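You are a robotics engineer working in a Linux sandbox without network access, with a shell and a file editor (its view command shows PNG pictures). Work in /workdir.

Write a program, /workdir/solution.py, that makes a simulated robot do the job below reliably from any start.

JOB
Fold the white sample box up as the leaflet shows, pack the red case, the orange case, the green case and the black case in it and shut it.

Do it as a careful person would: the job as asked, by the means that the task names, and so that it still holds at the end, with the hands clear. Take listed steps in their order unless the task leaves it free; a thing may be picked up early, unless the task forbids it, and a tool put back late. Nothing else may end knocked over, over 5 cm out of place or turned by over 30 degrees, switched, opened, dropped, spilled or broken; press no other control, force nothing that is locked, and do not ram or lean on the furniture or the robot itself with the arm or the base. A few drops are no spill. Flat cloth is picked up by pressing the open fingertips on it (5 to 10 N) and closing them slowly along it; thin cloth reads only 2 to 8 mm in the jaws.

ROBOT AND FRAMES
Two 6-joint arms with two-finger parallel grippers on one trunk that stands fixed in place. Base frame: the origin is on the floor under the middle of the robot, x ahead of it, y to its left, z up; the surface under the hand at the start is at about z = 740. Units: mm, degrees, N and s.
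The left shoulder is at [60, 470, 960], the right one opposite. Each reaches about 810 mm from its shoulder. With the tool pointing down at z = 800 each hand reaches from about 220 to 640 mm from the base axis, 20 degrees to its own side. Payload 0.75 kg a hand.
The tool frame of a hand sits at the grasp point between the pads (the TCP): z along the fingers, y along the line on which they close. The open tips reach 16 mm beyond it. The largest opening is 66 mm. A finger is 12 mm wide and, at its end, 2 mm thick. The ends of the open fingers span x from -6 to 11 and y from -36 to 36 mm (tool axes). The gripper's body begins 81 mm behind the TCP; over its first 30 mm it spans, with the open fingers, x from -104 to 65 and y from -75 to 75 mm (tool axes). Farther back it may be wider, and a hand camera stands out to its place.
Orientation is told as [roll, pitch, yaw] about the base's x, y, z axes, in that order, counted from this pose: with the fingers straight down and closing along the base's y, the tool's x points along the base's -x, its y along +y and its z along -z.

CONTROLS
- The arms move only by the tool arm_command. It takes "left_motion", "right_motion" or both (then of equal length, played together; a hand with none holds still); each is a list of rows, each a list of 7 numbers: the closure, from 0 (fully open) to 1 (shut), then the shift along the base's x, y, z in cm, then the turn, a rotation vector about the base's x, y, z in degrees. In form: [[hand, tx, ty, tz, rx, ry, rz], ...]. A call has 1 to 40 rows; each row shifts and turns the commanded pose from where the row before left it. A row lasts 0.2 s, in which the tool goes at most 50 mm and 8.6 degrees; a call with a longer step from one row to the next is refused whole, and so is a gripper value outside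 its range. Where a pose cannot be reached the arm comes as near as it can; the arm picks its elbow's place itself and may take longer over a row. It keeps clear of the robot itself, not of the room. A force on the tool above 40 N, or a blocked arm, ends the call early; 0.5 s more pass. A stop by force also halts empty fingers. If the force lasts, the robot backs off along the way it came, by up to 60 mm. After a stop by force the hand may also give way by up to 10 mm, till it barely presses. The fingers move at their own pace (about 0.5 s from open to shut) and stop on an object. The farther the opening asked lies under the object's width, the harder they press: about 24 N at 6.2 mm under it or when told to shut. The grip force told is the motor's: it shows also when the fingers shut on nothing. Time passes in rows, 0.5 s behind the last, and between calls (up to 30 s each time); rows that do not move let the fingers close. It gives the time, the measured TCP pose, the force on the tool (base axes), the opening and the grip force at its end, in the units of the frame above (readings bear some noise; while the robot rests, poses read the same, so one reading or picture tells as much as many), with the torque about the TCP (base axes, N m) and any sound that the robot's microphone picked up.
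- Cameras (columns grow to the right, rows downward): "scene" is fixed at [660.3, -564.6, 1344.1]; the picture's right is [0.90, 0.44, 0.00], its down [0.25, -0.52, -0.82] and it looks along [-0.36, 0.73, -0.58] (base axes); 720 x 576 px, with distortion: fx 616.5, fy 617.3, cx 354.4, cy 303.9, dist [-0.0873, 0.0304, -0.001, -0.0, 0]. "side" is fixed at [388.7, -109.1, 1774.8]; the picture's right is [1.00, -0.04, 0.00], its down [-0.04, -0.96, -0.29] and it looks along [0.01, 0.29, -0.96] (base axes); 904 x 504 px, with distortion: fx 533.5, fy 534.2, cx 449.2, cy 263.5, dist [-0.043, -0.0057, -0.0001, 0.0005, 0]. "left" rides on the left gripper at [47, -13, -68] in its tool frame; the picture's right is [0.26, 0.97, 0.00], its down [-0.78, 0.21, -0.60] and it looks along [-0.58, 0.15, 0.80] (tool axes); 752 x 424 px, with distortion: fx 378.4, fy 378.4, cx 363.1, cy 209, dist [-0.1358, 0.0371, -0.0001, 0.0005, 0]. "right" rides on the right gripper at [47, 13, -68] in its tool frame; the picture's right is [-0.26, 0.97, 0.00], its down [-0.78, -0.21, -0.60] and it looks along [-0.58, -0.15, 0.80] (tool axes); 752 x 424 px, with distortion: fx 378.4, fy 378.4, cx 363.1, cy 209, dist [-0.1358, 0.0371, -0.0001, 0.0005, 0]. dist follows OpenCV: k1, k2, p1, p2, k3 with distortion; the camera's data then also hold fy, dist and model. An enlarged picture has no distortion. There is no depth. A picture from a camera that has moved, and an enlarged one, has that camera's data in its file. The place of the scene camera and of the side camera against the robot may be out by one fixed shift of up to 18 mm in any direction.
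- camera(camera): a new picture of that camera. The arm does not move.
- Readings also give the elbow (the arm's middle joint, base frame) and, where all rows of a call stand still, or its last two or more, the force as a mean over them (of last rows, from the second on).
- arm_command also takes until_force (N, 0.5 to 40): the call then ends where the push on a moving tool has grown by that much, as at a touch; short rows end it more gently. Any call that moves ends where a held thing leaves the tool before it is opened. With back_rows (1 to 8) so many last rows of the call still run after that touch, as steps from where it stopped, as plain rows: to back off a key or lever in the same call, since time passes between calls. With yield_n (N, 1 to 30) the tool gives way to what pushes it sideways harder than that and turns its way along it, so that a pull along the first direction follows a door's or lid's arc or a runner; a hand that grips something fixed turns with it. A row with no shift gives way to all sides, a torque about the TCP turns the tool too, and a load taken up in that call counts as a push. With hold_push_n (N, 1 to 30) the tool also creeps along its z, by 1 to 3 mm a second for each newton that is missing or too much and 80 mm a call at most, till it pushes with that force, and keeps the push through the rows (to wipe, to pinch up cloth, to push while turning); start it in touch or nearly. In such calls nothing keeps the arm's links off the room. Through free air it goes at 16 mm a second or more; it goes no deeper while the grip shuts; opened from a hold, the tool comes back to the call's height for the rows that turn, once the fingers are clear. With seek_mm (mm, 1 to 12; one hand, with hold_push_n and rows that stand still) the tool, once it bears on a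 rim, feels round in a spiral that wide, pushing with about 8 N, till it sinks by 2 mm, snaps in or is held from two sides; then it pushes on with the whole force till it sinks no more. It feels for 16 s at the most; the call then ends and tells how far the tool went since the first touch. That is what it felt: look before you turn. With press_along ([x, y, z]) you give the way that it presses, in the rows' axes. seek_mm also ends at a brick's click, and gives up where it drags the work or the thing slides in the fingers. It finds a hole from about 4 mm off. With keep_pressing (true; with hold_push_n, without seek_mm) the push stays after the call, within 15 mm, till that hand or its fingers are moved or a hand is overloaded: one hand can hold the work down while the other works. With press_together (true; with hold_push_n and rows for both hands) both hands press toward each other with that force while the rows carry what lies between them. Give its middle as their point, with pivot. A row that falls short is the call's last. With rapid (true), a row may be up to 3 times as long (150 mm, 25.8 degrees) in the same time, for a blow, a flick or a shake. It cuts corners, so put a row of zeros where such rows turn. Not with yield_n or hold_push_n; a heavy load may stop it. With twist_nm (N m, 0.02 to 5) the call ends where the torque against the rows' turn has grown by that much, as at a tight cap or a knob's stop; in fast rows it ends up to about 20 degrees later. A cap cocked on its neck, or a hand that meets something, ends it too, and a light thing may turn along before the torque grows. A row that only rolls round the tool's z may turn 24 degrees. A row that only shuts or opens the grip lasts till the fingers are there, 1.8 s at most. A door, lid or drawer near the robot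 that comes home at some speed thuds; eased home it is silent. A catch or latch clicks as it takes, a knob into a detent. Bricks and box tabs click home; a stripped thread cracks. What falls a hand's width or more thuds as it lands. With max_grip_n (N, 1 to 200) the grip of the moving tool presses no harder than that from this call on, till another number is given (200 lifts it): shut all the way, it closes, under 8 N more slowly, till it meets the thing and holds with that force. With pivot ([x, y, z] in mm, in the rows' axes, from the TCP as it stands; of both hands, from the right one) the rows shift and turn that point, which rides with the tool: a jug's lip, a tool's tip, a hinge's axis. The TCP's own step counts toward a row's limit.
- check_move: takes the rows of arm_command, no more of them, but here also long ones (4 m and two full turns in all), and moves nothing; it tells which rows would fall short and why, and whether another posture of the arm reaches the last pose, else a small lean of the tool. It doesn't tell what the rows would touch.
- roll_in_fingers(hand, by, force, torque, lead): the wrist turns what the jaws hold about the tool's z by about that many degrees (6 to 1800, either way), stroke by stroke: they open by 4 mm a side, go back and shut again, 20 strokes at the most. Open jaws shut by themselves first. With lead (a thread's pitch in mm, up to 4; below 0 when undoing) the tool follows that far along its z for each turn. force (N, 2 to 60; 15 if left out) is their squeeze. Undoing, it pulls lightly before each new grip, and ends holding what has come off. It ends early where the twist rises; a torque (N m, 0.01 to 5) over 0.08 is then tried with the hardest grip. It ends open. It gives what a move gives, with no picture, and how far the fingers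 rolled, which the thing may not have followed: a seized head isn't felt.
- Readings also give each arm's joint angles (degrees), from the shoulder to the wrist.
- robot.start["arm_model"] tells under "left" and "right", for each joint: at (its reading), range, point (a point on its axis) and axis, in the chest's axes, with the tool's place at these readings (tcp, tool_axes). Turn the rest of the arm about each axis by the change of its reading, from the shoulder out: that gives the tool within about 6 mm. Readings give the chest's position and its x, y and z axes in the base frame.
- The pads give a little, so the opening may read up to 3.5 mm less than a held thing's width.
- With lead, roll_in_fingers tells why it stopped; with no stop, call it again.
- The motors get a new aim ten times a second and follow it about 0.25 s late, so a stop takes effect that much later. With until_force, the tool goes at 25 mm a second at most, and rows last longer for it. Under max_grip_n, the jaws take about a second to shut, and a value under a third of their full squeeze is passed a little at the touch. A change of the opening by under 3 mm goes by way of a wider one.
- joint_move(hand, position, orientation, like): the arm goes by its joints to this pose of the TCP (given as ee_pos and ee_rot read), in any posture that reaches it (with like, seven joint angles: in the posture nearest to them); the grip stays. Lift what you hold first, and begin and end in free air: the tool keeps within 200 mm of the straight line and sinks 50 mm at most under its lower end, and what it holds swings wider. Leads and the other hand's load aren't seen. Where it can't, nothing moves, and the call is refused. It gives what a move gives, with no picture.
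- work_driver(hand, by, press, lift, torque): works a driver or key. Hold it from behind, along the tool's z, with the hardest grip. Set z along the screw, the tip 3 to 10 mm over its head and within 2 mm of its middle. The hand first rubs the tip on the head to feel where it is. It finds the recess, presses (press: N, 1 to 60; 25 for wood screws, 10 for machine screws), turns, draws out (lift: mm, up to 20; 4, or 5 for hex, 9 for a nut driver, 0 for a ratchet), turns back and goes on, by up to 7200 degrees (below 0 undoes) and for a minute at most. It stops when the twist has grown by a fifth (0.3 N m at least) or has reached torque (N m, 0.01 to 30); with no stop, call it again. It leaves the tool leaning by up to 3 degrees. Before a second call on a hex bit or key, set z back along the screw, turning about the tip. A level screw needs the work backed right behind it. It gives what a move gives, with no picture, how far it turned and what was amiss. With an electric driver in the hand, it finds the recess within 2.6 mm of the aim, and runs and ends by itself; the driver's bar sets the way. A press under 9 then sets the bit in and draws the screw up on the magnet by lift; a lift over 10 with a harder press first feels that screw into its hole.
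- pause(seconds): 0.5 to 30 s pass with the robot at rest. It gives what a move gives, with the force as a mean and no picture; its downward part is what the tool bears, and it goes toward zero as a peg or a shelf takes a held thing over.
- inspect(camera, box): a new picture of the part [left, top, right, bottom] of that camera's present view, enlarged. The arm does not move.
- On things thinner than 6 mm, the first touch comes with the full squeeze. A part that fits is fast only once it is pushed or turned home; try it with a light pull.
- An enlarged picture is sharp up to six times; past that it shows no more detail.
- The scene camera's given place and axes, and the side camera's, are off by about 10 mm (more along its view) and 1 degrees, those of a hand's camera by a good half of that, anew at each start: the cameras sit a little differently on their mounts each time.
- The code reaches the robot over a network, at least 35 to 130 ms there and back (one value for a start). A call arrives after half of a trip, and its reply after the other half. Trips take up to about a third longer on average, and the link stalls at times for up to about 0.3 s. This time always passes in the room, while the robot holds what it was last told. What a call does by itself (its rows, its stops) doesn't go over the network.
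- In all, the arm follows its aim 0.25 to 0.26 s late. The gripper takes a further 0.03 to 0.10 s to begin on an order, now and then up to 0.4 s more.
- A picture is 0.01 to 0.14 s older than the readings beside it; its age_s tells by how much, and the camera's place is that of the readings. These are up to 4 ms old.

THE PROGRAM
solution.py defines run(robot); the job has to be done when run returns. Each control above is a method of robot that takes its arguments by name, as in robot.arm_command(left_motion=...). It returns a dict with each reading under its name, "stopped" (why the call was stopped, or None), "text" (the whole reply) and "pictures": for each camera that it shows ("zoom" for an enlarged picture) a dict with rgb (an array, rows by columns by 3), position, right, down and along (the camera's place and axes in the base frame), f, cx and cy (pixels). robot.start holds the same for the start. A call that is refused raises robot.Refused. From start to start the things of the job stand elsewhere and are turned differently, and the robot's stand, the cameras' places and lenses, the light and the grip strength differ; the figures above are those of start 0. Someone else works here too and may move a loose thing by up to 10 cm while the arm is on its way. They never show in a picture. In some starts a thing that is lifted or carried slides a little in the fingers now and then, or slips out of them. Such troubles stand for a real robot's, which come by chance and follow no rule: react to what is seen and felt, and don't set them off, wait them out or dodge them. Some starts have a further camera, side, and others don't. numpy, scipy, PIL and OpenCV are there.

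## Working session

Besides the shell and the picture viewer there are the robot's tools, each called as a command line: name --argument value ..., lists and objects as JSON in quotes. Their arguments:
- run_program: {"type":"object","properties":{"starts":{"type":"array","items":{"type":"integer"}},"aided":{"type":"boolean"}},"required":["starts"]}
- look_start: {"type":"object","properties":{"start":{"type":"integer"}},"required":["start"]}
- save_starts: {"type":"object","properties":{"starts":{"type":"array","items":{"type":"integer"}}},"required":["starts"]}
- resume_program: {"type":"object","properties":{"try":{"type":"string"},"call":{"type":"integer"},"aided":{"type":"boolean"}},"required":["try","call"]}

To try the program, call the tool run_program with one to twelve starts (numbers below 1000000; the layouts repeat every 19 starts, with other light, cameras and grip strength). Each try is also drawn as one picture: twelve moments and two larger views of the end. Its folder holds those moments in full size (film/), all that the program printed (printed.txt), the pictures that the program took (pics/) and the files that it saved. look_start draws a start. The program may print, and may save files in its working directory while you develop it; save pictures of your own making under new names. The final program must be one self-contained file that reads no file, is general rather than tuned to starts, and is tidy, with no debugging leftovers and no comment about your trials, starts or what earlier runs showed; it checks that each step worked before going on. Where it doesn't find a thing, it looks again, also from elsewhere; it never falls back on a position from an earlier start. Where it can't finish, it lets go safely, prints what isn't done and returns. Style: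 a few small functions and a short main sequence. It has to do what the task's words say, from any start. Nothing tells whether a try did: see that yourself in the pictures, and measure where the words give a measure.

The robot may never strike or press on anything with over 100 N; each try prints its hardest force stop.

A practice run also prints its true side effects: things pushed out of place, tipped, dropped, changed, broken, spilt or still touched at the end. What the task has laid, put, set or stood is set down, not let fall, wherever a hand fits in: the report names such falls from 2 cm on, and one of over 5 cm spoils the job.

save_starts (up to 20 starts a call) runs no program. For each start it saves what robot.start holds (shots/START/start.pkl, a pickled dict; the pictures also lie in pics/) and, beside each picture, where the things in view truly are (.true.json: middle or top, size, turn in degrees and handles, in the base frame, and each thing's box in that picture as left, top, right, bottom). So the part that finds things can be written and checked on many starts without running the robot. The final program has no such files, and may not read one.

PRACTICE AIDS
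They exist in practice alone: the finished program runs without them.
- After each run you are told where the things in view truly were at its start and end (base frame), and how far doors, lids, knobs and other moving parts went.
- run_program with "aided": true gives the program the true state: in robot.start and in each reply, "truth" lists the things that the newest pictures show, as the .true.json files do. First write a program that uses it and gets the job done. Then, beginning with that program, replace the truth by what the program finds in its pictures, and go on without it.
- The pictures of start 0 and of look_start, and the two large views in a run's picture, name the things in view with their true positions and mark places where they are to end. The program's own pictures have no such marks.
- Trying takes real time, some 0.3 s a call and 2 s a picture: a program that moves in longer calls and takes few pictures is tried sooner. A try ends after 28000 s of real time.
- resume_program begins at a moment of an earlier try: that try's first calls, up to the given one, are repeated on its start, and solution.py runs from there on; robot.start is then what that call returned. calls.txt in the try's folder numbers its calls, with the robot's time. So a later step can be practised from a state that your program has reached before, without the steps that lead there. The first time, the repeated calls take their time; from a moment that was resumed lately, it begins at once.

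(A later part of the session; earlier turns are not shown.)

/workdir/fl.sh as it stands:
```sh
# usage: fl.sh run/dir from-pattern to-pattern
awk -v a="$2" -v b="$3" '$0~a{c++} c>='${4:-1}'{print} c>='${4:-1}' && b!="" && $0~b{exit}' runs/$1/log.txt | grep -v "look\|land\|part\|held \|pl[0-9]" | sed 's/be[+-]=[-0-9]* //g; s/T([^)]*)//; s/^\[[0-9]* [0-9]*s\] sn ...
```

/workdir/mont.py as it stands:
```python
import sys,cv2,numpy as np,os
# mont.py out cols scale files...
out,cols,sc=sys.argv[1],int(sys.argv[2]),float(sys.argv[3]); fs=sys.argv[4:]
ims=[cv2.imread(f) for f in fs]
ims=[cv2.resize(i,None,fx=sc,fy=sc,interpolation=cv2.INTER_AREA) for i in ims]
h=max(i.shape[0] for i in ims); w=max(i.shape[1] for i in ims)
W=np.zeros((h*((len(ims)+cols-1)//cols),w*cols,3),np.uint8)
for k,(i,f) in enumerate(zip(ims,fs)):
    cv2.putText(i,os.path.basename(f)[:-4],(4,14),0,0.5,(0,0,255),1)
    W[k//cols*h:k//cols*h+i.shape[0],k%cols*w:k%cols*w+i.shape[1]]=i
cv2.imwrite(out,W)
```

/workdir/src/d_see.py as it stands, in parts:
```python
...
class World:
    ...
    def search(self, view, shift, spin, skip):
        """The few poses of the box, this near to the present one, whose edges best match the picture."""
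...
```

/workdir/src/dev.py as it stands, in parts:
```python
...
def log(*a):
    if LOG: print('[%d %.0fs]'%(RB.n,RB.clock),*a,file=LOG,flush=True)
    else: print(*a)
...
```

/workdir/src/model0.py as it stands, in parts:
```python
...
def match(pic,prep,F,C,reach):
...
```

```bash
cd /workdir && cat t14.py; cat t7.py; cat lib.py; nproc; ls -t v | head
```

```text
from t6 import *
ims=[]; maps=[]
for n in range(19):
    w=World(R0(n)); T=things(n); b=[t for t in T if t['name']=='white sample box'][0]
    w.place(*b['centre'][:2],b['yaw']); grid=level_grid((450,100),520,TABLE,4.); free=np.zeros(grid.shape[:2],bool); pic=None
    for name in w.misses:
        v=View(name,w.robot.start['pictures'][name]); w.look(v,shift=40,spin=6); w.state[:2]=w.state[:2]
        px=w.pixels(v,grid); rgb=sample(cv2.GaussianBlur(v.picture['rgb'],(0,0),1),px).astype('f4')*v.inside(px)[...,None]
        ch=(rgb[...,0]-rgb[...,2])/(rgb.sum(2)+20); m=(ch>.13)&(rgb.max(2)>45); free|=m
        if pic is None: pic=rgb.copy()
        else: pic[m]=rgb[m]
    im=pic[::-1,::-1,::-1].clip(0,255).astype('u1').copy(); P=lambda p:np.c_[(620-np.array(p)[:,1])/4,(970-np.array(p)[:,0])/4].astype('i4')
    for st,c in (((415,160,7),(255,0,0)),((440,70,5),(0,255,0))):
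        cv2.polylines(im,[P(outline(np.concatenate(blank(*st))[np.abs(apply(np.linalg.inv(frame(turn(Z*st[2]),(*st[:2],0))),np.c_[np.concatenate(blank(*st)),np.zeros(len(np.concatenate(blank(*st))))])[:,:2]-(0,100)).__le__((117,176)).all(1)])[:,0])],1,c)
    cv2.putText(im,str(n),(5,20),0,.7,(0,0,255),2); ims.append(cv2.resize(im,None,fx=1.2,fy=1.2))
ims.append(ims[0]*0)
cv2.imwrite('v/m.png',np.vstack([np.hstack(ims[i:i+5]) for i in range(0,20,5)]))
from t6 import *
import time
for n in range(19):
    w=World(R0(n)); th=things(n); b=[t for t in th if t['name']=='white sample box'][0]; w.place(*b['centre'][:2],b['yaw'])
    w.cases={i:frame(turn(Z*t['yaw']),np.r_[t['centre'][:2],TABLE]) for i,t in enumerate(th) if t['name']=='case'}
    L,R=w.arms.values(); s1=choose_station(w,L); w.place(*s1[:2,3],b['yaw'])
    for k in NAMES[1:]: w.expect(k,80 if 'side' in k else 66 if 'ear' in k else 15*(k=='rim'),1)
    t=time.time(); s2=front_station(w); t=time.time()-t; cr=crowding(w,footprint(w),s2,FINGER_PLACES[2:]); w.place(*s2[:2,3],heading(s2[:,0]))
    W_={m:front_way(w,s2,m) for m in FRONT_MOVES}; path=lambda m,*d:[p[0] for p in FRONT_MOVES[m][0](flat_hinge(s2,'front'),*W_[m][1:],*(d or FRONT_MOVES[m][3]))]
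    P={m:path(m) for m in W_}; P['near']=path('pin',48)
    def clr(a,b): return min(np.linalg.norm(apply(P[a][-1],HULL)[:,None]-apply(p,HULL),axis=2).min() for p in P[b])
    print(n,s1[:2,3],b['yaw'],'->',s2[:2,3],'%.0f'%heading(s2[:,0]),'crowd %.0f'%cr,' '.join('%s%s'%(m,np.array(v).round(1)) for m,v in list(W_.items())[:3]),'near %.0f'%L.ease(P['near']),'clear %.0f %.0f'%(clr('near','raise'),clr('pin','roll')),'%.1fs'%t)
import sys,os,pickle,numpy as np,cv2,glob
src=''.join(open(f).read() for f in sorted(glob.glob('/workdir/src/[a-k]_*.py'))+['/workdir/src/dev.py'])
exec(compile(src,'src','exec'))
class R0:
    def __init__(s,n): s.start=pickle.load(open('/workdir/shots/%d/start.pkl'%n,'rb'))
def world(n=18,x=410,y=215,yaw=35,**ang):
    w=World(R0(n)); w.place(x,y,yaw,1,1); return w
def qs(a,path):
    Q=np.array([a.joints_for(p[0]) for st in path for p in st[1]]); return Q.min(0),Q.max(0)
2
m.png
m2.png
gright2.png
gright0.png
f_right.png
gleft2.png
gleft0.png
f_left.png
c43.png
c42.png
```

```bash
cd /workdir && cat t6.py; time python3 t7.py; python3 t14.py
```

```text
from lib import *
import json
def things(n):
    out={}
    for f in glob.glob('shots/%d/pics/*.true.json'%n):
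        d=json.load(open(f)); d=d if isinstance(d,list) else d.get('things',d)
        for t in d:
            if 'centre' in t and not t['name'].startswith('white sample box ') and not t['name'].startswith('white sample box:'): out[(t['name'],tuple(t['centre']))]=t
    return list(out.values())
def blank(x,y,yaw):
    F=panel_frames(frame(turn(Z*yaw),(x,y,0)),np.zeros(14))
    return [apply(p,np.c_[o,np.zeros(len(o))])[:,:2] for p,(*_,o) in zip(F,PANELS.values())]
def rect(t):
    return apply(frame(turn(Z*t['yaw']),t['centre']),np.array([(1,1,0),(1,-1,0),(-1,-1,0),(-1,1,0)])*np.array(t['size'])/2)[:,:2]
if __name__=='__main__':
    ims=[]
    for n in range(19):
        im=np.full((250,380,3),255,'u1'); P=lambda p:np.c_[190-np.array(p)[:,1]/4,235-np.array(p)[:,0]/4].astype('i4')
        for v in range(-600,601,200): cv2.polylines(im,[P([(0,v),(900,v)])],0,(225,225,225)); cv2.polylines(im,[P([(v+200,-700),(v+200,700)])],0,(225,225,225))
        for s in (1,-1): cv2.circle(im,tuple(P([(60,470*s)])[0].tolist()),590//4,(255,200,200))
        for t in things(n):
            if t['name']=='white sample box':
                for o in blank(*t['centre'][:2],t['yaw']): cv2.polylines(im,[P(o)],1,(0,0,0))
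            else: cv2.polylines(im,[P(rect(t))],1,(0,0,255) if t['name']=='case' else (0,160,0),2)
        cv2.putText(im,str(n),(5,20),0,.7,(0,0,0),2); ims.append(im)
    ims.append(ims[0]*0+255)
    cv2.imwrite('v/m.png',np.vstack([np.hstack(ims[i:i+4]) for i in range(0,20,4)]))
0 [380. 260.] 34.0 -> [400. 180.] 35 crowd 8 pin[ 4. -1. 15.] raise[ 2. -1. 35.] roll[ 2.4 -1.  30. ] near 7 clear 24 31 2.9s
1 [380. 210.] -12.0 -> [380. 160.] 25 crowd 0 pin[ 4. -1. 15.] raise[ 2.5 -1.  30. ] roll[ 2.5 -1.  30. ] near 7 clear 22 31 5.2s
2 [380. 200.] 58.0 -> [380. 160.] 45 crowd 0 pin[ 4. -1. 15.] raise[ 2.5 -1.  30. ] roll[ 2.5 -1.  30. ] near 7 clear 22 31 0.6s
3 [380. 200.] 60.0 -> [380. 180.] 45 crowd 0 pin[ 4. -1. 15.] raise[ 2.4 -1.  35. ] roll[ 2.5 -1.  30. ] near 7 clear 24 31 0.6s
4 [380. 200.] 35.0 -> [380. 120.] 35 crowd 0 pin[ 4. -1. 15.] raise[ 2.5 -1.  30. ] roll[ 2.5 -1.  30. ] near 7 clear 22 31 0.9s
5 [380. 270.] 58.0 -> [340. 200.] 45 crowd 76 pin[ 4. -1. 15.] raise[ 2.4 -1.  35. ] roll[ 2.5 -1.  30. ] near 7 clear 24 31 2.1s
6 [390. 220.] -5.0 -> [400.  40.] 25 crowd 0 pin[ 4. -1. 15.] raise[ 2.5 -1.  30. ] roll[ 2.5 -1.  30. ] near 7 clear 22 31 5.6s
7 [380. 200.] 61.0 -> [380. 120.] 45 crowd 0 pin[ 4. -1. 15.] raise[ 2.5 -1.  30. ] roll[ 2.5 -1.  30. ] near 7 clear 22 31 0.6s
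8 [380. 240.] 84.0 -> [340. 200.] 45 crowd 18 pin[ 4. -1. 15.] raise[ 2.4 -1.  35. ] roll[ 2.5 -1.  30. ] near 7 clear 24 31 1.6s
9 [380. 240.] 37.0 -> [340. 200.] 45 crowd 42 pin[ 4. -1. 15.] raise[ 2.4 -1.  35. ] roll[ 2.5 -1.  30. ] near 7 clear 24 31 2.3s
10 [380. 210.] 41.0 -> [380. 160.] 45 crowd 0 pin[ 4. -1. 15.] raise[ 2.5 -1.  30. ] roll[ 2.5 -1.  30. ] near 7 clear 22 31 0.6s
11 [380. 200.] 26.0 -> [380. 160.] 35 crowd 0 pin[ 4. -1. 15.] raise[ 2.5 -1.  30. ] roll[ 2.5 -1.  30. ] near 7 clear 22 31 1.2s
12 [380. 250.] 84.0 -> [340. 200.] 45 crowd 51 pin[ 4. -1. 15.] raise[ 2.4 -1.  35. ] roll[ 2.5 -1.  30. ] near 7 clear 24 31 1.5s
13 [390. 220.] -3.0 -> [400.  40.] 25 crowd 0 pin[ 4. -1. 15.] raise[ 2.5 -1.  30. ] roll[ 2.5 -1.  30. ] near 7 clear 22 31 4.6s
14 [380. 210.] -22.0 -> [380. 160.] 25 crowd 0 pin[ 4. -1. 15.] raise[ 2.5 -1.  30. ] roll[ 2.5 -1.  30. ] near 7 clear 22 31 4.4s
15 [380. 210.] 148.0 -> [380.  40.] 45 crowd 0 pin[ 4. -1. 15.] raise[ 2.5 -1.  30. ] roll[ 2.5 -1.  30. ] near 7 clear 22 31 0.6s
16 [410. 260.] 79.0 -> [400. 180.] 35 crowd 40 pin[ 4. -1. 15.] raise[ 2. -1. 35.] roll[ 2.4 -1.  30. ] near 7 clear 24 31 4.1s
17 [390. 220.] 171.0 -> [380.  40.] 45 crowd 0 pin[ 4. -1. 15.] raise[ 2.5 -1.  30. ] roll[ 2.5 -1.  30. ] near 7 clear 22 31 0.6s
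18 [390. 220.] 31.0 -> [380. 160.] 35 crowd 0 pin[ 4. -1. 15.] raise[ 2.5 -1.  30. ] roll[ 2.5 -1.  30. ] near 7 clear 22 31 0.6s
real	0m59.209s
user	0m53.869s
sys	0m2.186s
```

View /workdir/v/m.png

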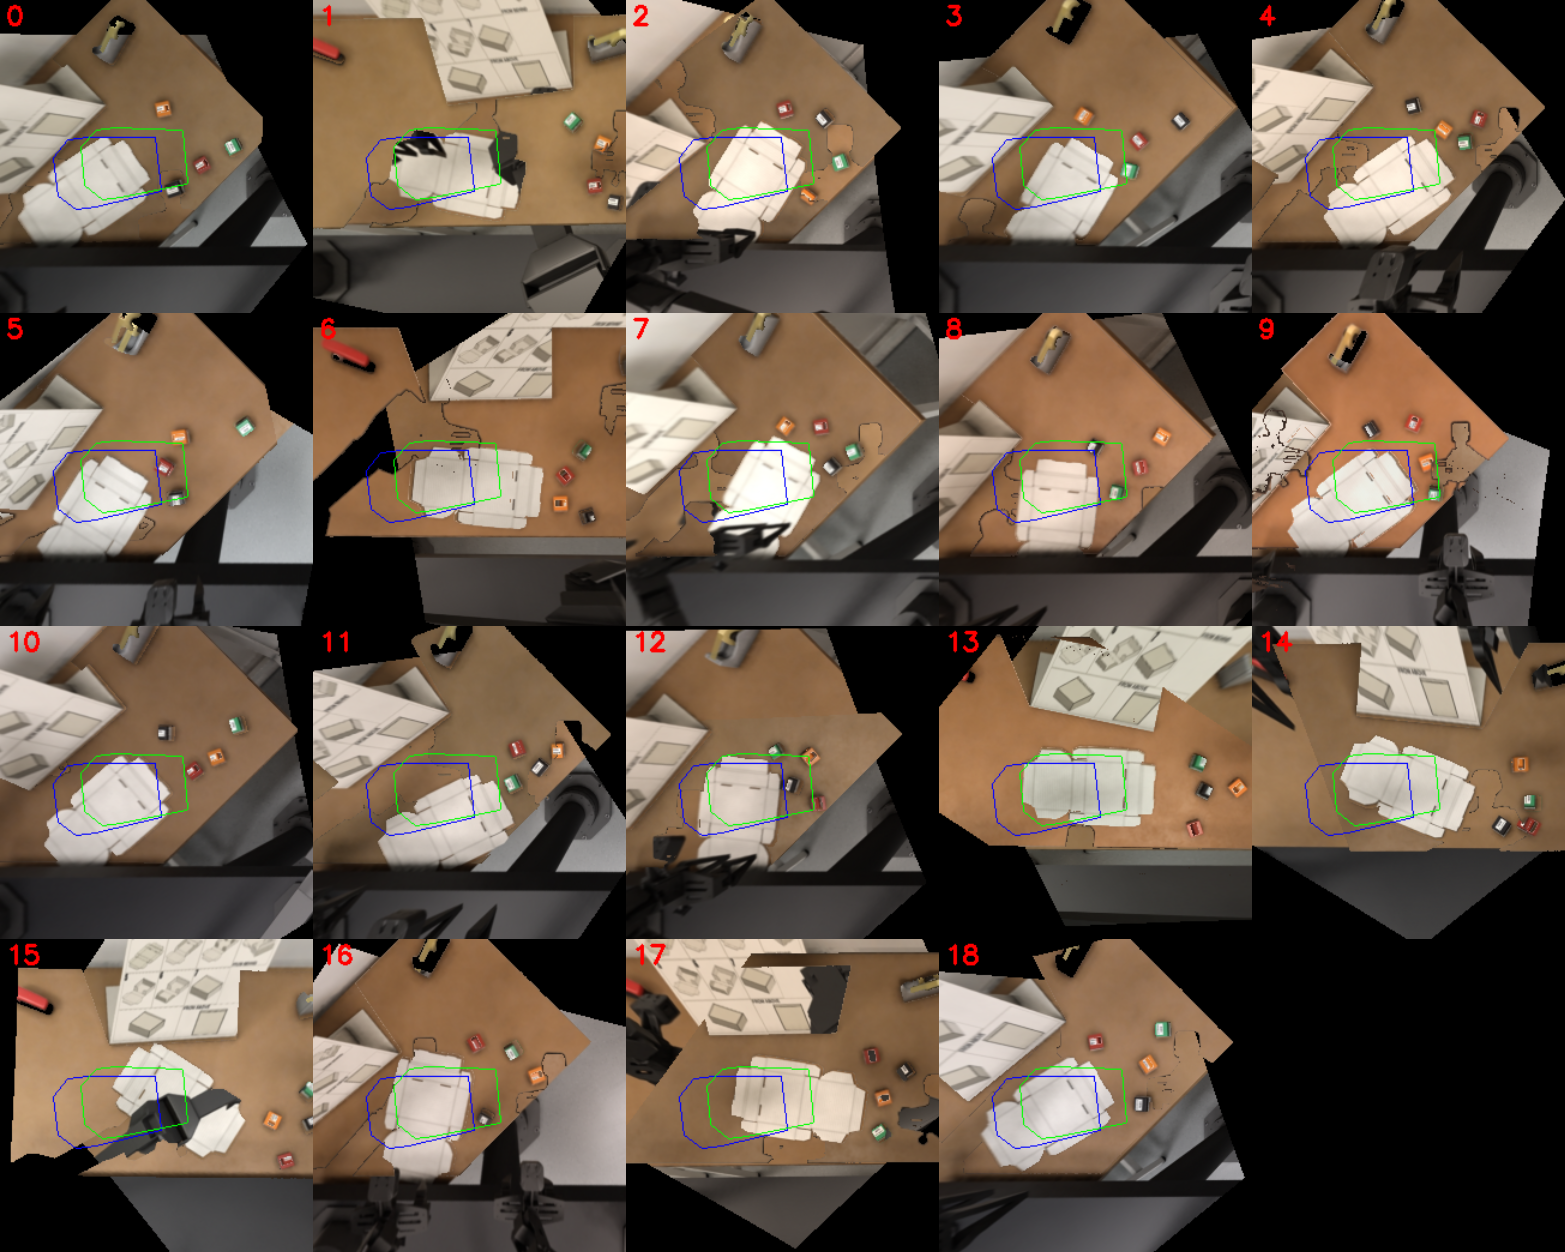

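```bash
cd /workdir && for s in 48 49 51 56 42 52 45; do echo == $s; grep "carry\|put\|grip\|FAIL\|ERR\|  at \|close look" runs/070_start$s/log.txt | sed 's/  */ /g' | cut -c1-120 | awk '/carry/{p=1} p' | head -24 | tr '\n' '|' | cut -c1-1500; echo; done; ls runs/070_start48 runs/070_start48/film
```

```text
== 48
[436 880s] carry red left [487.5 -19.6] tilt 20 [345.1 142.8]|[438 887s] close look red [-4.6 -3.6 0. 0. 0. -0.8]|[442 892s] at [ 0.9 -1.3 -0.6 0. -0. -0.2]|[444 894s] grip 45.0 26.2|[447 899s] put 45.0 26.6 [ 2.7 -1.3 6.9]|[454 906s] carry orange right [532.7 -93.6] tilt 5 [390. 20.]|[455 909s] FAIL the right arm cannot reach that far|[465 918s] carry orange right [528.5 -94.7] tilt 5 [390. 20.]|[468 931s] close look orange [-1.3 -0.7 0. 0. 0. -0.4]|[472 935s] at [ 0.8 -0.9 -1.8 -0. 0.1 -0.1]|[474 937s] grip 44.7 32.7|[480 954s] put 44.7 33.0 [ 1.3 -0.1 -1.3]|[482 958s] carry orange left [390. 20.] tilt 0 [401. 181.6]|[485 964s] close look orange [ 3.5 -2.2 0. 0. 0. -0.7]|[490 970s] at [ 1.9 1.9 0.2 -0.1 -0.2 0.2]|[492 972s] grip 44.7 26.3|[497 980s] put 45.0 32.9 [ 1.3 -0.1 9. ]|[504 987s] carry green right [ 633.9 -166. ] tilt 20 [390. 20.]|[507 993s] close look green [-1.2 -0.5 0. 0. 0. -1.3]|[511 997s] at [ 0.4 -1. 0.5 0.1 -0. -0.2]|[513 1000s] grip 44.9 26.6|[518 1007s] put 44.9 26.5 [ 2.8 -0.7 1.6]|[520 1010s] carry green left [390. 20.] tilt 0 [312.4 188.1]|[523 1017s] close look green [ 4.2 -2.8 0. 0. 0. -0.7]|

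== 49
[500 879s] carry red right [561.7 -58.3] tilt 25 [350. 0.]|[503 886s] close look red [-1.1 11. 0. 0. 0. 0.8]|[509 891s] at [ 0.2 -1.7 -0.9 -0.3 -0. -0.1]|[511 893s] grip 45.0 17.7|[514 898s] put 45.0 17.8 [ 0.5 1.4 -0.6]|[516 901s] carry red left [350. 0.] tilt 0 [369. 121.]|[519 908s] close look red [ 1.4 0.7 0. 0. 0. -0.7]|[524 912s] at [-0.5 0.4 0.9 -0.2 0.2 -0.2]|[526 914s] grip 45.1 17.7|[529 920s] put 45.1 18.1 [ 0.2 -0.6 -0.6]|[535 925s] carry orange right [ 554. -193.5] tilt 0 [350. 0.]|[538 931s] close look orange [-0.5 10. 0. 0. 0. 0. ]|[541 934s] at [-2.4 0.7 -1.2 -0.2 0.4 0.3]|[543 936s] grip 45.2 18.4|[548 944s] put 45.2 17.5 [-0.8 0.4 0.8]|[550 947s] carry orange left [350. 0.] tilt 0 [423.8 161. ]|[553 954s] close look orange [-0.6 -2.6 0. 0. 0. 2. ]|[557 958s] at [ 0.5 -0.3 -0.1 0.1 -0.3 -0.5]|[559 959s] grip 37.1 0.0|[566 966s] carry orange left [390.3 31.7] tilt 0 [423.8 160.4]|[568 968s] close look orange [-0. -0.2 0. 0. 0. 0. ]|[572 972s] at [-0.3 -0.3 -2. -0.1 0.2 -0. ]|[574 974s] grip 45.3 18.2|[579 980s] put 45.3 17.6 [-1. -0.2 -0.5]|

== 51
[374 728s] carry red right [ 300.5 -235.5] tilt 0 [350. 0.]|[377 733s] close look red [ 0.1 7.4 0. 0. 0. -0.6]|[379 736s] at [ 0.2 0.4 0.1 0.3 0.4 -0.4]|[381 738s] grip 44.8 25.7|[386 744s] put 44.8 26.5 [-1.9 1.2 -2. ]|[388 747s] carry red left [350. 0.] tilt 0 [361.8 130.2]|[391 754s] close look red [-1.3 -2.4 0. 0. 0. 0.5]|[394 757s] at [-1. -0.1 -0.7 -0. 0.1 -0.1]|[396 759s] grip 45.1 27.6|[399 766s] put 45.1 27.1 [ 0.2 -0. -1. ]|[405 771s] carry orange right [ 437. -376.] tilt 0 [350. 0.]|[408 776s] close look orange [-0.9 4. 0. 0. 0. 0. ]|[410 779s] at [-0. -1.1 -0.9 0.1 -0.1 -0.4]|[412 781s] grip 44.8 26.2|[415 787s] put 44.8 26.4 [-0.4 0.9 0. ]|[417 790s] carry orange left [350. 0.] tilt 0 [422.6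 159.3]|[420 797s] close look orange [-0.3 -2.5 0. 0. 0. 2. ]|[427 804s] at [-0.9 -0.1 -2. 0.2 0.2 -0.3]|[429 806s] grip 44.7 26.0|[432 813s] put 44.7 26.2 [ 0.2 0.4 -0.9]|[438 818s] carry green right [ 516.8 -243.5] tilt 0 [350. 0.]|[441 823s] close look green [-1.4 4.2 0. 0. 0. 0. ]|[444 827s] at [ 1.3 1.4 -0.5 0.1 -0.3 0.2]|[446 829s] grip 44.9 32.7|

== 56

== 42
[432 817s] carry red right [ 580.3 -131.7] tilt 15 [370. -40.]|[435 824s] close look red [ -3.8 -11.5 0. 0. 0. -1.1]|[439 828s] at [-2. 0.2 -4.2 -0.2 0. 0.1]|[441 830s] grip 45.2 25.2|[444 835s] put 45.2 26.1 [1.4 1.2 4.7]|[446 838s] carry red left [370. -40.] tilt 5 [349.6 64.3]|[449 845s] close look red [ 4. -1.2 0. 0. 0. 0.5]|[455 851s] at [-1.8 -0.5 -0.5 -0.1 0.3 0.2]|[457 853s] grip 37.0 0.1|[463 858s] carry red right [425. -85.3] tilt 0 [370. -40.]|[466 864s] close look red [-2.9 -0.5 0. 0. 0. -0.7]|[469 867s] at [ 1. 2.9 0.7 0.2 -0.3 0.2]|[471 870s] grip 44.8 24.8|[476 878s] put 44.8 24.4 [-0.5 -1. 2.4]|[478 880s] carry red left [370. -40.] tilt 5 [349.8 65. ]|[481 887s] close look red [ 1.9 -3.4 0. 0. 0. 0.5]|[483 890s] at [-1.4 0.8 -0.5 0.2 0.3 0.3]|[485 892s] grip 44.9 30.7|[490 898s] put 44.9 31.0 [0.6 0.2 0. ]|[496 904s] carry orange right [542.4 -22.8] tilt 25 [370. -40.]|[499 911s] close look orange [-1.6 -2.5 0. 0. 0. 1.4]|[502 914s] at [-0.6 -0.7 0.3 -0.1 -0. 0.2]|[504 916s] grip 44.9 30.5|[509 923s] put 44.9 30.1 [-1.6 0.9 1.2]|

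== 52

== 45
[455 864s] carry red right [590.8 -26.8] tilt 40 [370. -40.]|[458 871s] close look red [ 6.5 -11.9 0. 0. 0. -2.3]|[461 875s] at [-0.6 -0.2 -0.7 -0.2 0. 0. ]|[463 877s] grip 47.3 29.6|[474 895s] carry red right [582.6 -39.2] tilt 35 [370. -40.]|[477 902s] close look red [ 1.8 -4.4 0. 0. 0. -0.6]|[482 906s] at [-1.8 -0.2 -0.2 0.3 0.1 -0.1]|[484 908s] grip 45.0 23.9|[487 914s] put 45.1 23.7 [1.4 3.7 5.7]|[489 917s] carry red left [370. -40.] tilt 5 [357. 76.5]|[492 924s] close look red [5. 4.7 0. 0. 0. 0.7]|[495 927s] at [-1.4 -0.4 -0. -0.3 0.4 -0.4]|[497 929s] grip 44.8 28.4|[502 935s] put 44.8 28.1 [0.7 0.9 1. ]|[510 942s] carry orange left [591.5 90.6] tilt 25 [404.8 127. ]|[512 945s] close look orange [12.4 -9.8 0. 0. 0. -1.1]|[515 949s] at [-0.5 -2. 1.2 0.3 -0.2 -0.1]|[517 950s] grip 45.2 23.6|[522 957s] put 45.2 23.8 [ 0.5 0.9 -1.9]|[528 962s] carry green right [ 510.2 -138.5] tilt 0 [370. -40.]|[531 968s] close look green [ 6.2 -9.6 0. 0. 0. -0.8]|[533 970s] at [ 0.1 -1.5 -0.3 -0.1 0.2 -0.2]|[535 972s] grip 44.8 23.1|[540 982s] put 44.8 23.0 [ 0.1 0.4 -1.4]|

runs/070_start48:
calls.txt
dbg
film
film.png
log.txt
pics
printed.txt
solution.py

runs/070_start48/film:
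00_0s.png
01_63s.png
02_116s.png
03_168s.png
04_273s.png
05_386s.png
06_588s.png
07_765s.png
08_887s.png
09_1018s.png
10_1255s.png
11_1480s.png
```

```bash
cd /workdir && grep -h "CHEAT" runs/070*/log.txt | sed 's/  */ /g' | cut -c1-170 | wc -l; for s in 40 42 45 48 49 51 52 56; do grep -B3 "CHEAT" runs/070_start$s/log.txt | grep "CHEAT\|look" | grep -B1 CHEAT | grep -v "^--" | sed 's/  */ /g; s/T([^)]*)//' | cut -c1-140 | sed "s/^/$s /"; done | head -90
```

```text
32
40 [61 124s] look left 0.37 E(366 196 y59) s+~101 |  s+=54
40 [62 124s] CHEAT ['side+']  s+=54
40 [76 160s] look left 0.34 E(364 194 y60) s+~96 be+~-1 fe+~0 |  s+=88 fe+=-16 be+=-16
40 [77 160s] CHEAT ['front ear+']  s+=88 fe+=-16 be+=-16
40 [107 219s] look left 0.90 E(368 210 y59) s+~97 |  s+=88 s-=25
40 [108 219s] CHEAT ['side+']  s+=88 s-=25
40 [130 283s] look left 0.69 E(372 220 y59) s-~98 be-~0 fe-~0 be+~3 |  s+=88 s-=85 fe-=-12 be+=-16 be-=-12
40 [131 283s] CHEAT ['side-', 'back ear+']  s+=88 s-=85 fe-=-12 be+=-16 be-=-12
40 [145 309s] look left 0.67 E(338 275 y24) fe+~-0 fe-~-0 be-~-0 |  s+=85 s-=85 fe+=62 fe-=-12 be+=-16 be-=-12 in=1
40 [146 309s] CHEAT ['front ear+']  s+=85 s-=85 fe+=62 fe-=-12 be+=-16 be-=-12 in=1
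40 [205 446s] look left 0.52 E(389 187 y48) fe-~4 |  s+=76 s-=75 fe+=84 fe-=-12 be+=86 be-=86
40 [206 446s] CHEAT ['front ear-']  s+=76 s-=75 fe+=84 fe-=-12 be+=86 be-=86
40 [374 711s] look left 0.56 E(370 173 y45) rim~69 in~39 F~60 fe-~80 fe+~80 be+~86 |  s+=90 s-=89 fe+=90 fe-=90 be+=81 be-=85 F=89 rim=81 in=98
40 [375 711s] CHEAT ['inner', 'front']  s+=90 s-=89 fe+=90 fe-=90 be+=81 be-=85 F=89 rim=81 in=98
42 [114 254s] look left 0.70 E(387 210 y33) fe-~0 be-~2 |  s-=88 fe-=-16 be-=-16
42 [115 254s] CHEAT ['front ear-', 'back ear-']  s-=88 fe-=-16 be-=-16
42 [216 483s] look left 0.46 E(371 201 y34) be-~6 |  s+=77 s-=77 fe+=83 fe-=-16 be+=88 be-=62 F=1
42 [217 483s] CHEAT ['back ear-']  s+=77 s-=77 fe+=83 fe-=-16 be+=88 be-=62 F=1
42 [379 760s] look left 0.58 E(361 102 y34) in~-1 fe+~92 F~69 |  s+=88 s-=88 fe+=85 fe-=86 be+=86 be-=86 F=52 rim=56 in=37
42 [380 760s] CHEAT ['inner', 'front']  s+=88 s-=88 fe+=85 fe-=86 be+=86 be-=86 F=52 rim=56 in=37
42 [427 811s] look left 0.41 E(364 105 y36) rim~16 in~1 fe+~80 fe-~81 |  s+=89 s-=88 fe+=90 fe-=90 be+=86 be-=86 F=89 rim=81 in=98
42 [428 811s] CHEAT ['rim', 'inner']  s+=89 s-=88 fe+=90 fe-=90 be+=86 be-=86 F=89 rim=81 in=98
45 [161 367s] look left 0.51 E(367 197 y66) s-~99 fe-~-4 be-~5 fe+~2 |  s+=87 s-=86 fe+=-14 fe-=-14 be+=-14 be-=-14
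45 [162 367s] CHEAT ['side-', 'back ear-', 'front ear+']  s+=87 s-=86 fe+=-14 fe-=-14 be+=-14 be-=-14
45 [405 807s] look right 0.96 E(360 116 y46) be+~86 rim~62 |  s+=88 s-=86 fe+=86 fe-=85 be+=70 be-=88 F=52 rim=56 in=35
45 [406 807s] CHEAT ['back ear+']  s+=88 s-=86 fe+=86 fe-=85 be+=70 be-=88 F=52 rim=56 in=35
45 [450 860s] look left 0.60 E(363 117 y47) rim~34 fe-~80 in~-5 fe+~79 |  s+=89 s-=88 fe+=90 fe-=90 be+=70 be-=88 F=89 rim=80 in=99
45 [451 860s] CHEAT ['rim', 'inner']  s+=89 s-=88 fe+=90 fe-=90 be+=70 be-=88 F=89 rim=80 in=99
45 [653 1144s] look left 0.50 E(412 160 y9) w+~65 |  s+=89 fe+=90 be+=70 be-=88 w+=44
45 [654 1144s] CHEAT ['wing+']  s+=89 fe+=90 be+=70 be-=88 w+=44
48 [131 288s] look left 0.44 E(380 215 y37) s-~76 |  s-=60 be-=1
48 [132 288s] CHEAT ['side-']  s-=60 be-=1
48 [144 322s] look left 0.60 E(382 216 y37) fe-~-1 be-~2 |  s-=91 fe-=-31 be-=-31
48 [145 322s] CHEAT ['front ear-', 'back ear-']  s-=91 fe-=-31 be-=-31
48 [201 440s] look left 0.69 E(370 210 y41) fe+~7 |  s+=90 s-=90 fe+=-26 be+=-26 be-=-31
48 [202 440s] CHEAT ['front ear+']  s+=90 s-=90 fe+=-26 be+=-26 be-=-31
49 [400 779s] look left 0.76 E(380 160 y34) in~8 rim~71 |  s+=88 s-=78 fe+=86 fe-=83 be+=86 be-=84 F=52 rim=57 in=34
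49 [401 779s] CHEAT ['inner']  s+=88 s-=78 fe+=86 fe-=83 be+=86 be-=84 F=52 rim=57 in=34
49 [495 873s] look left 0.38 E(382 160 y36) rim~12 in~-5 F~94 fe+~82 s-~83 fe-~82 |  s+=89 s-=89 fe+=90 fe-=90 be+=86 be-=84 F=89 rim=79 in=100
49 [496 873s] CHEAT ['rim', 'inner']  s+=89 s-=89 fe+=90 fe-=90 be+=86 be-=84 F=89 rim=79 in=100
51 [59 127s] look left 0.47 E(402 217 y-7) s-~80 |  s-=59
51 [60 127s] CHEAT ['side-']  s-=59
51 [315 665s] look left 0.76 E(383 159 y24) in~4 rim~66 F~60 fe-~80 |  s+=86 s-=88 fe+=84 fe-=87 be+=85 be-=86 F=52 rim=56 in=36
51 [316 665s] CHEAT ['inner']  s+=86 s-=88 fe+=84 fe-=87 be+=85 be-=86 F=52 rim=56 in=36
51 [368 721s] look left 0.26 E(382 167 y25) rim~11 in~-4 fe+~84 fe-~84 |  s+=89 s-=88 fe+=90 fe-=90 be+=85 be-=86 F=90 rim=76 in=103
51 [369 721s] CHEAT ['rim', 'inner']  s+=89 s-=88 fe+=90 fe-=90 be+=85 be-=86 F=90 rim=76 in=103
52 [72 160s] look left 0.43 E(403 204 y-28) s-~82 fe-~-1 be-~1 |  s-=88 fe-=-20 be-=-20
52 [73 160s] CHEAT ['front ear-', 'back ear-']  s-=88 fe-=-20 be-=-20
52 [404 775s] look left 0.87 E(379 164 y24) in~42 rim~72 fe-~94 |  s+=86 s-=88 fe+=84 fe-=86 be+=87 be-=86 F=52 rim=54 in=62
52 [405 775s] CHEAT ['inner', 'rim']  s+=86 s-=88 fe+=84 fe-=86 be+=87 be-=86 F=52 rim=54 in=62
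52 [452 827s] look left 0.90 E(380 165 y24) in~42 rim~72 fe-~81 |  s+=86 s-=88 fe+=84 fe-=86 be+=87 be-=86 F=53 rim=55 in=61
52 [453 827s] CHEAT ['inner', 'rim']  s+=86 s-=88 fe+=84 fe-=86 be+=87 be-=86 F=53 rim=55 in=61
52 [500 880s] look left 0.79 E(380 166 y24) in~41 rim~70 fe-~80 |  s+=84 s-=89 fe+=83 fe-=86 be+=87 be-=86 F=53 rim=52 in=62
52 [501 880s] CHEAT ['inner', 'rim']  s+=84 s-=89 fe+=83 fe-=86 be+=87 be-=86 F=53 rim=52 in=62
56 [111 267s] look left 0.70 E(391 214 y31) fe+~0 |  s+=91 s-=85 fe+=-29 fe-=-8 be+=-29 be-=-8
56 [112 267s] CHEAT ['front ear+']  s+=91 s-=85 fe+=-29 fe-=-8 be+=-29 be-=-8
56 [170 421s] look left 0.55 E(393 213 y29) be-~3 |  s+=77 s-=74 fe+=82 fe-=-8 be+=86 be-=87
56 [171 421s] CHEAT ['back ear-']  s+=77 s-=74 fe+=82 fe-=-8 be+=86 be-=87
56 [366 699s] look left 0.80 E(377 164 y25) in~43 rim~73 |  s+=90 s-=86 fe+=87 fe-=85 be+=86 be-=86 F=52 rim=54 in=63
56 [367 699s] CHEAT ['inner', 'rim']  s+=90 s-=86 fe+=87 fe-=85 be+=86 be-=86 F=52 rim=54 in=63
56 [415 749s] look left 0.74 E(378 163 y25) in~43 rim~74 |  s+=89 s-=86 fe+=86 fe-=84 be+=86 be-=86 F=52 rim=55 in=62
56 [416 749s] CHEAT ['inner', 'rim']  s+=89 s-=86 fe+=86 fe-=84 be+=86 be-=86 F=52 rim=55 in=62
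56 [454 792s] look left 0.77 E(377 163 y25) in~42 rim~72 |  s+=88 s-=86 fe+=86 fe-=85 be+=86 be-=86 F=52 rim=54 in=61
56 [455 792s] CHEAT ['inner', 'rim']  s+=88 s-=86 fe+=86 fe-=85 be+=86 be-=86 F=52 rim=54 in=61
```

```bash
cd /workdir && for p in "40 61" "48 131" "51 59" "45 653"; do set -- $p; grep -B6 "^\[$2 .*look" runs/070_start$1/log.txt | sed 's/  */ /g' | cut -c1-150; ls runs/070_start$1/dbg | awk -F_ -v n=$2 '$1+0>=n-3 && $1+0<=n' | tr '\n' ' '; echo; done; python3 - <<'E'
import re,glob
# how often fixed / hand looks are wrong on the folded flap
for f in sorted(glob.glob('/workdir/runs/070*/log.txt')):
    n=dict(scene=[0,0,0],side=[0,0,0],left=[0,0,0],right=[0,0,0])
    for l in open(f):
        m=re.match(r'\[\d+ \d+s\] look (\w+) ([\d.]+) E\([^)]*\) (.*?)\|',l)
        if m:
            n[m[1]][0]+=1; ok=float(m[2])>.55; n[m[1]][1]+=ok; n[m[1]][2]+=ok and bool(re.search(r'(s[+-]|w[+-]|flap)~',m[3]))
    print(f[-18:-8],n)
E
```

```text
[51 94s] fold side+ 24 1
[54 101s] land [ -0.4 -22.5 0.6] in 21.2 [10. -6. 17.]
[55 102s] held inside 20.0 w 59.9 sq 8
[56 110s] part 91 [ -3.5 -15.6 3.1] w 38.4/44.3 sq 2
[59 124s] look scene 0.47 E(365 196 y60) s+~37 | T(364 200 741 y60 t0) s+=54
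[60 124s] look side 0.61 E(369 194 y59) s+~101 | T(364 200 741 y60 t0) s+=54
[61 124s] look left 0.37 E(366 196 y59) s+~101 | T(364 200 741 y60 t0) s+=54
059.pkl 059_scene.jpg 060.pkl 060_side.jpg 061.pkl 061_left.jpg 
[122 259s] look left 0.80 E(379 215 y37) | T(376 217 741 y36 t0) s-=28 be-=1
[122 259s] fold side- 28 -1
[125 264s] land [ 0.4 -23.6 1.6] in 22.3 [ 2. -3. 25.]
[126 265s] held inside 21.0 w 59.7 sq 7
[127 273s] part 97 [ 0.4 -18.7 2.9] w 35.4/41.3 sq 0
[130 288s] look scene 0.77 E(380 215 y37) s-~75 | T(377 217 741 y36 t0) s-=60 be-=1
[131 288s] look left 0.44 E(380 215 y37) s-~76 | T(377 217 741 y36 t0) s-=60 be-=1
130.pkl 130_scene.jpg 131.pkl 131_left.jpg 
[50 98s] look left 0.91 E(401 218 y-7) | T(397 223 741 y-6 t0) s-=27
[50 98s] fold side- 27 -1
[53 104s] land [ 0.1 -21.6 1.3] in 22.1 [-2. -1. 20.]
[54 105s] held inside 18.9 w 57.8 sq 7
[55 113s] part 93 [ -0.1 -16.2 3.2] w 35.0/42.1 sq 0
[58 127s] look scene 0.87 E(402 217 y-7) s-~80 | T(398 222 741 y-6 t0) s-=59
[59 127s] look left 0.47 E(402 217 y-7) s-~80 | T(398 222 741 y-6 t0) s-=59
058.pkl 058_scene.jpg 059.pkl 059_left.jpg 
[644 1126s] look left 0.68 E(415 159 y8) | T(414 160 741 y8 t0) s+=89 fe+=90 be+=70 be-=88 w+=10
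[644 1126s] fold wing+ 8 1
[647 1132s] land [ -0.6 -26.3 0.8] in 26.5 [14. -4. 18.]
[648 1133s] held inside 25.5 w 60.5 sq 8
[649 1141s] part 71 [ -0.8 -26. 3.3] w 42.3/49.7 sq 8
[652 1144s] look scene 0.67 E(412 160 y9) w+~65 | T(411 161 741 y9 t0) s+=89 fe+=90 be+=70 be-=88 w+=44
[653 1144s] look left 0.50 E(412 160 y9) w+~65 | T(411 161 741 y9 t0) s+=89 fe+=90 be+=70 be-=88 w+=44
652.pkl 652_scene.jpg 653.pkl 653_left.jpg 
70_start40 {'scene': [41, 35, 5], 'side': [4, 2, 1], 'left': [51, 42, 5], 'right': [7, 7, 0]}
70_start42 {'scene': [23, 21, 0], 'side': [44, 43, 1], 'left': [70, 62, 0], 'right': [8, 8, 0]}
70_start45 {'scene': [60, 54, 2], 'side': [11, 5, 0], 'left': [76, 60, 0], 'right': [8, 8, 0]}
70_start48 {'scene': [42, 34, 1], 'side': [5, 1, 0], 'left': [74, 66, 4], 'right': [7, 7, 0]}
70_start49 {'scene': [62, 58, 0], 'side': [10, 7, 1], 'left': [70, 66, 0], 'right': [9, 9, 0]}
70_start51 {'scene': [18, 14, 1], 'side': [23, 19, 0], 'left': [60, 51, 1], 'right': [8, 8, 0]}
70_start52 {'scene': [19, 15, 3], 'side': [8, 5, 0], 'left': [43, 40, 3], 'right': [10, 10, 0]}
70_start56 {'scene': [25, 21, 1], 'side': [3, 1, 0], 'left': [39, 36, 1], 'right': [10, 10, 0]}
```

```bash
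cd /workdir && python3 mont.py v/m.png 3 0.7 runs/070_start40/dbg/060_side.jpg runs/070_start40/dbg/061_left.jpg runs/070_start48/dbg/130_scene.jpg runs/070_start48/dbg/131_left.jpg runs/070_start51/dbg/058_scene.jpg runs/070_start51/dbg/059_left.jpg runs/070_start45/dbg/652_scene.jpg runs/070_start45/dbg/653_left.jpg
```

```text
(no output)
```

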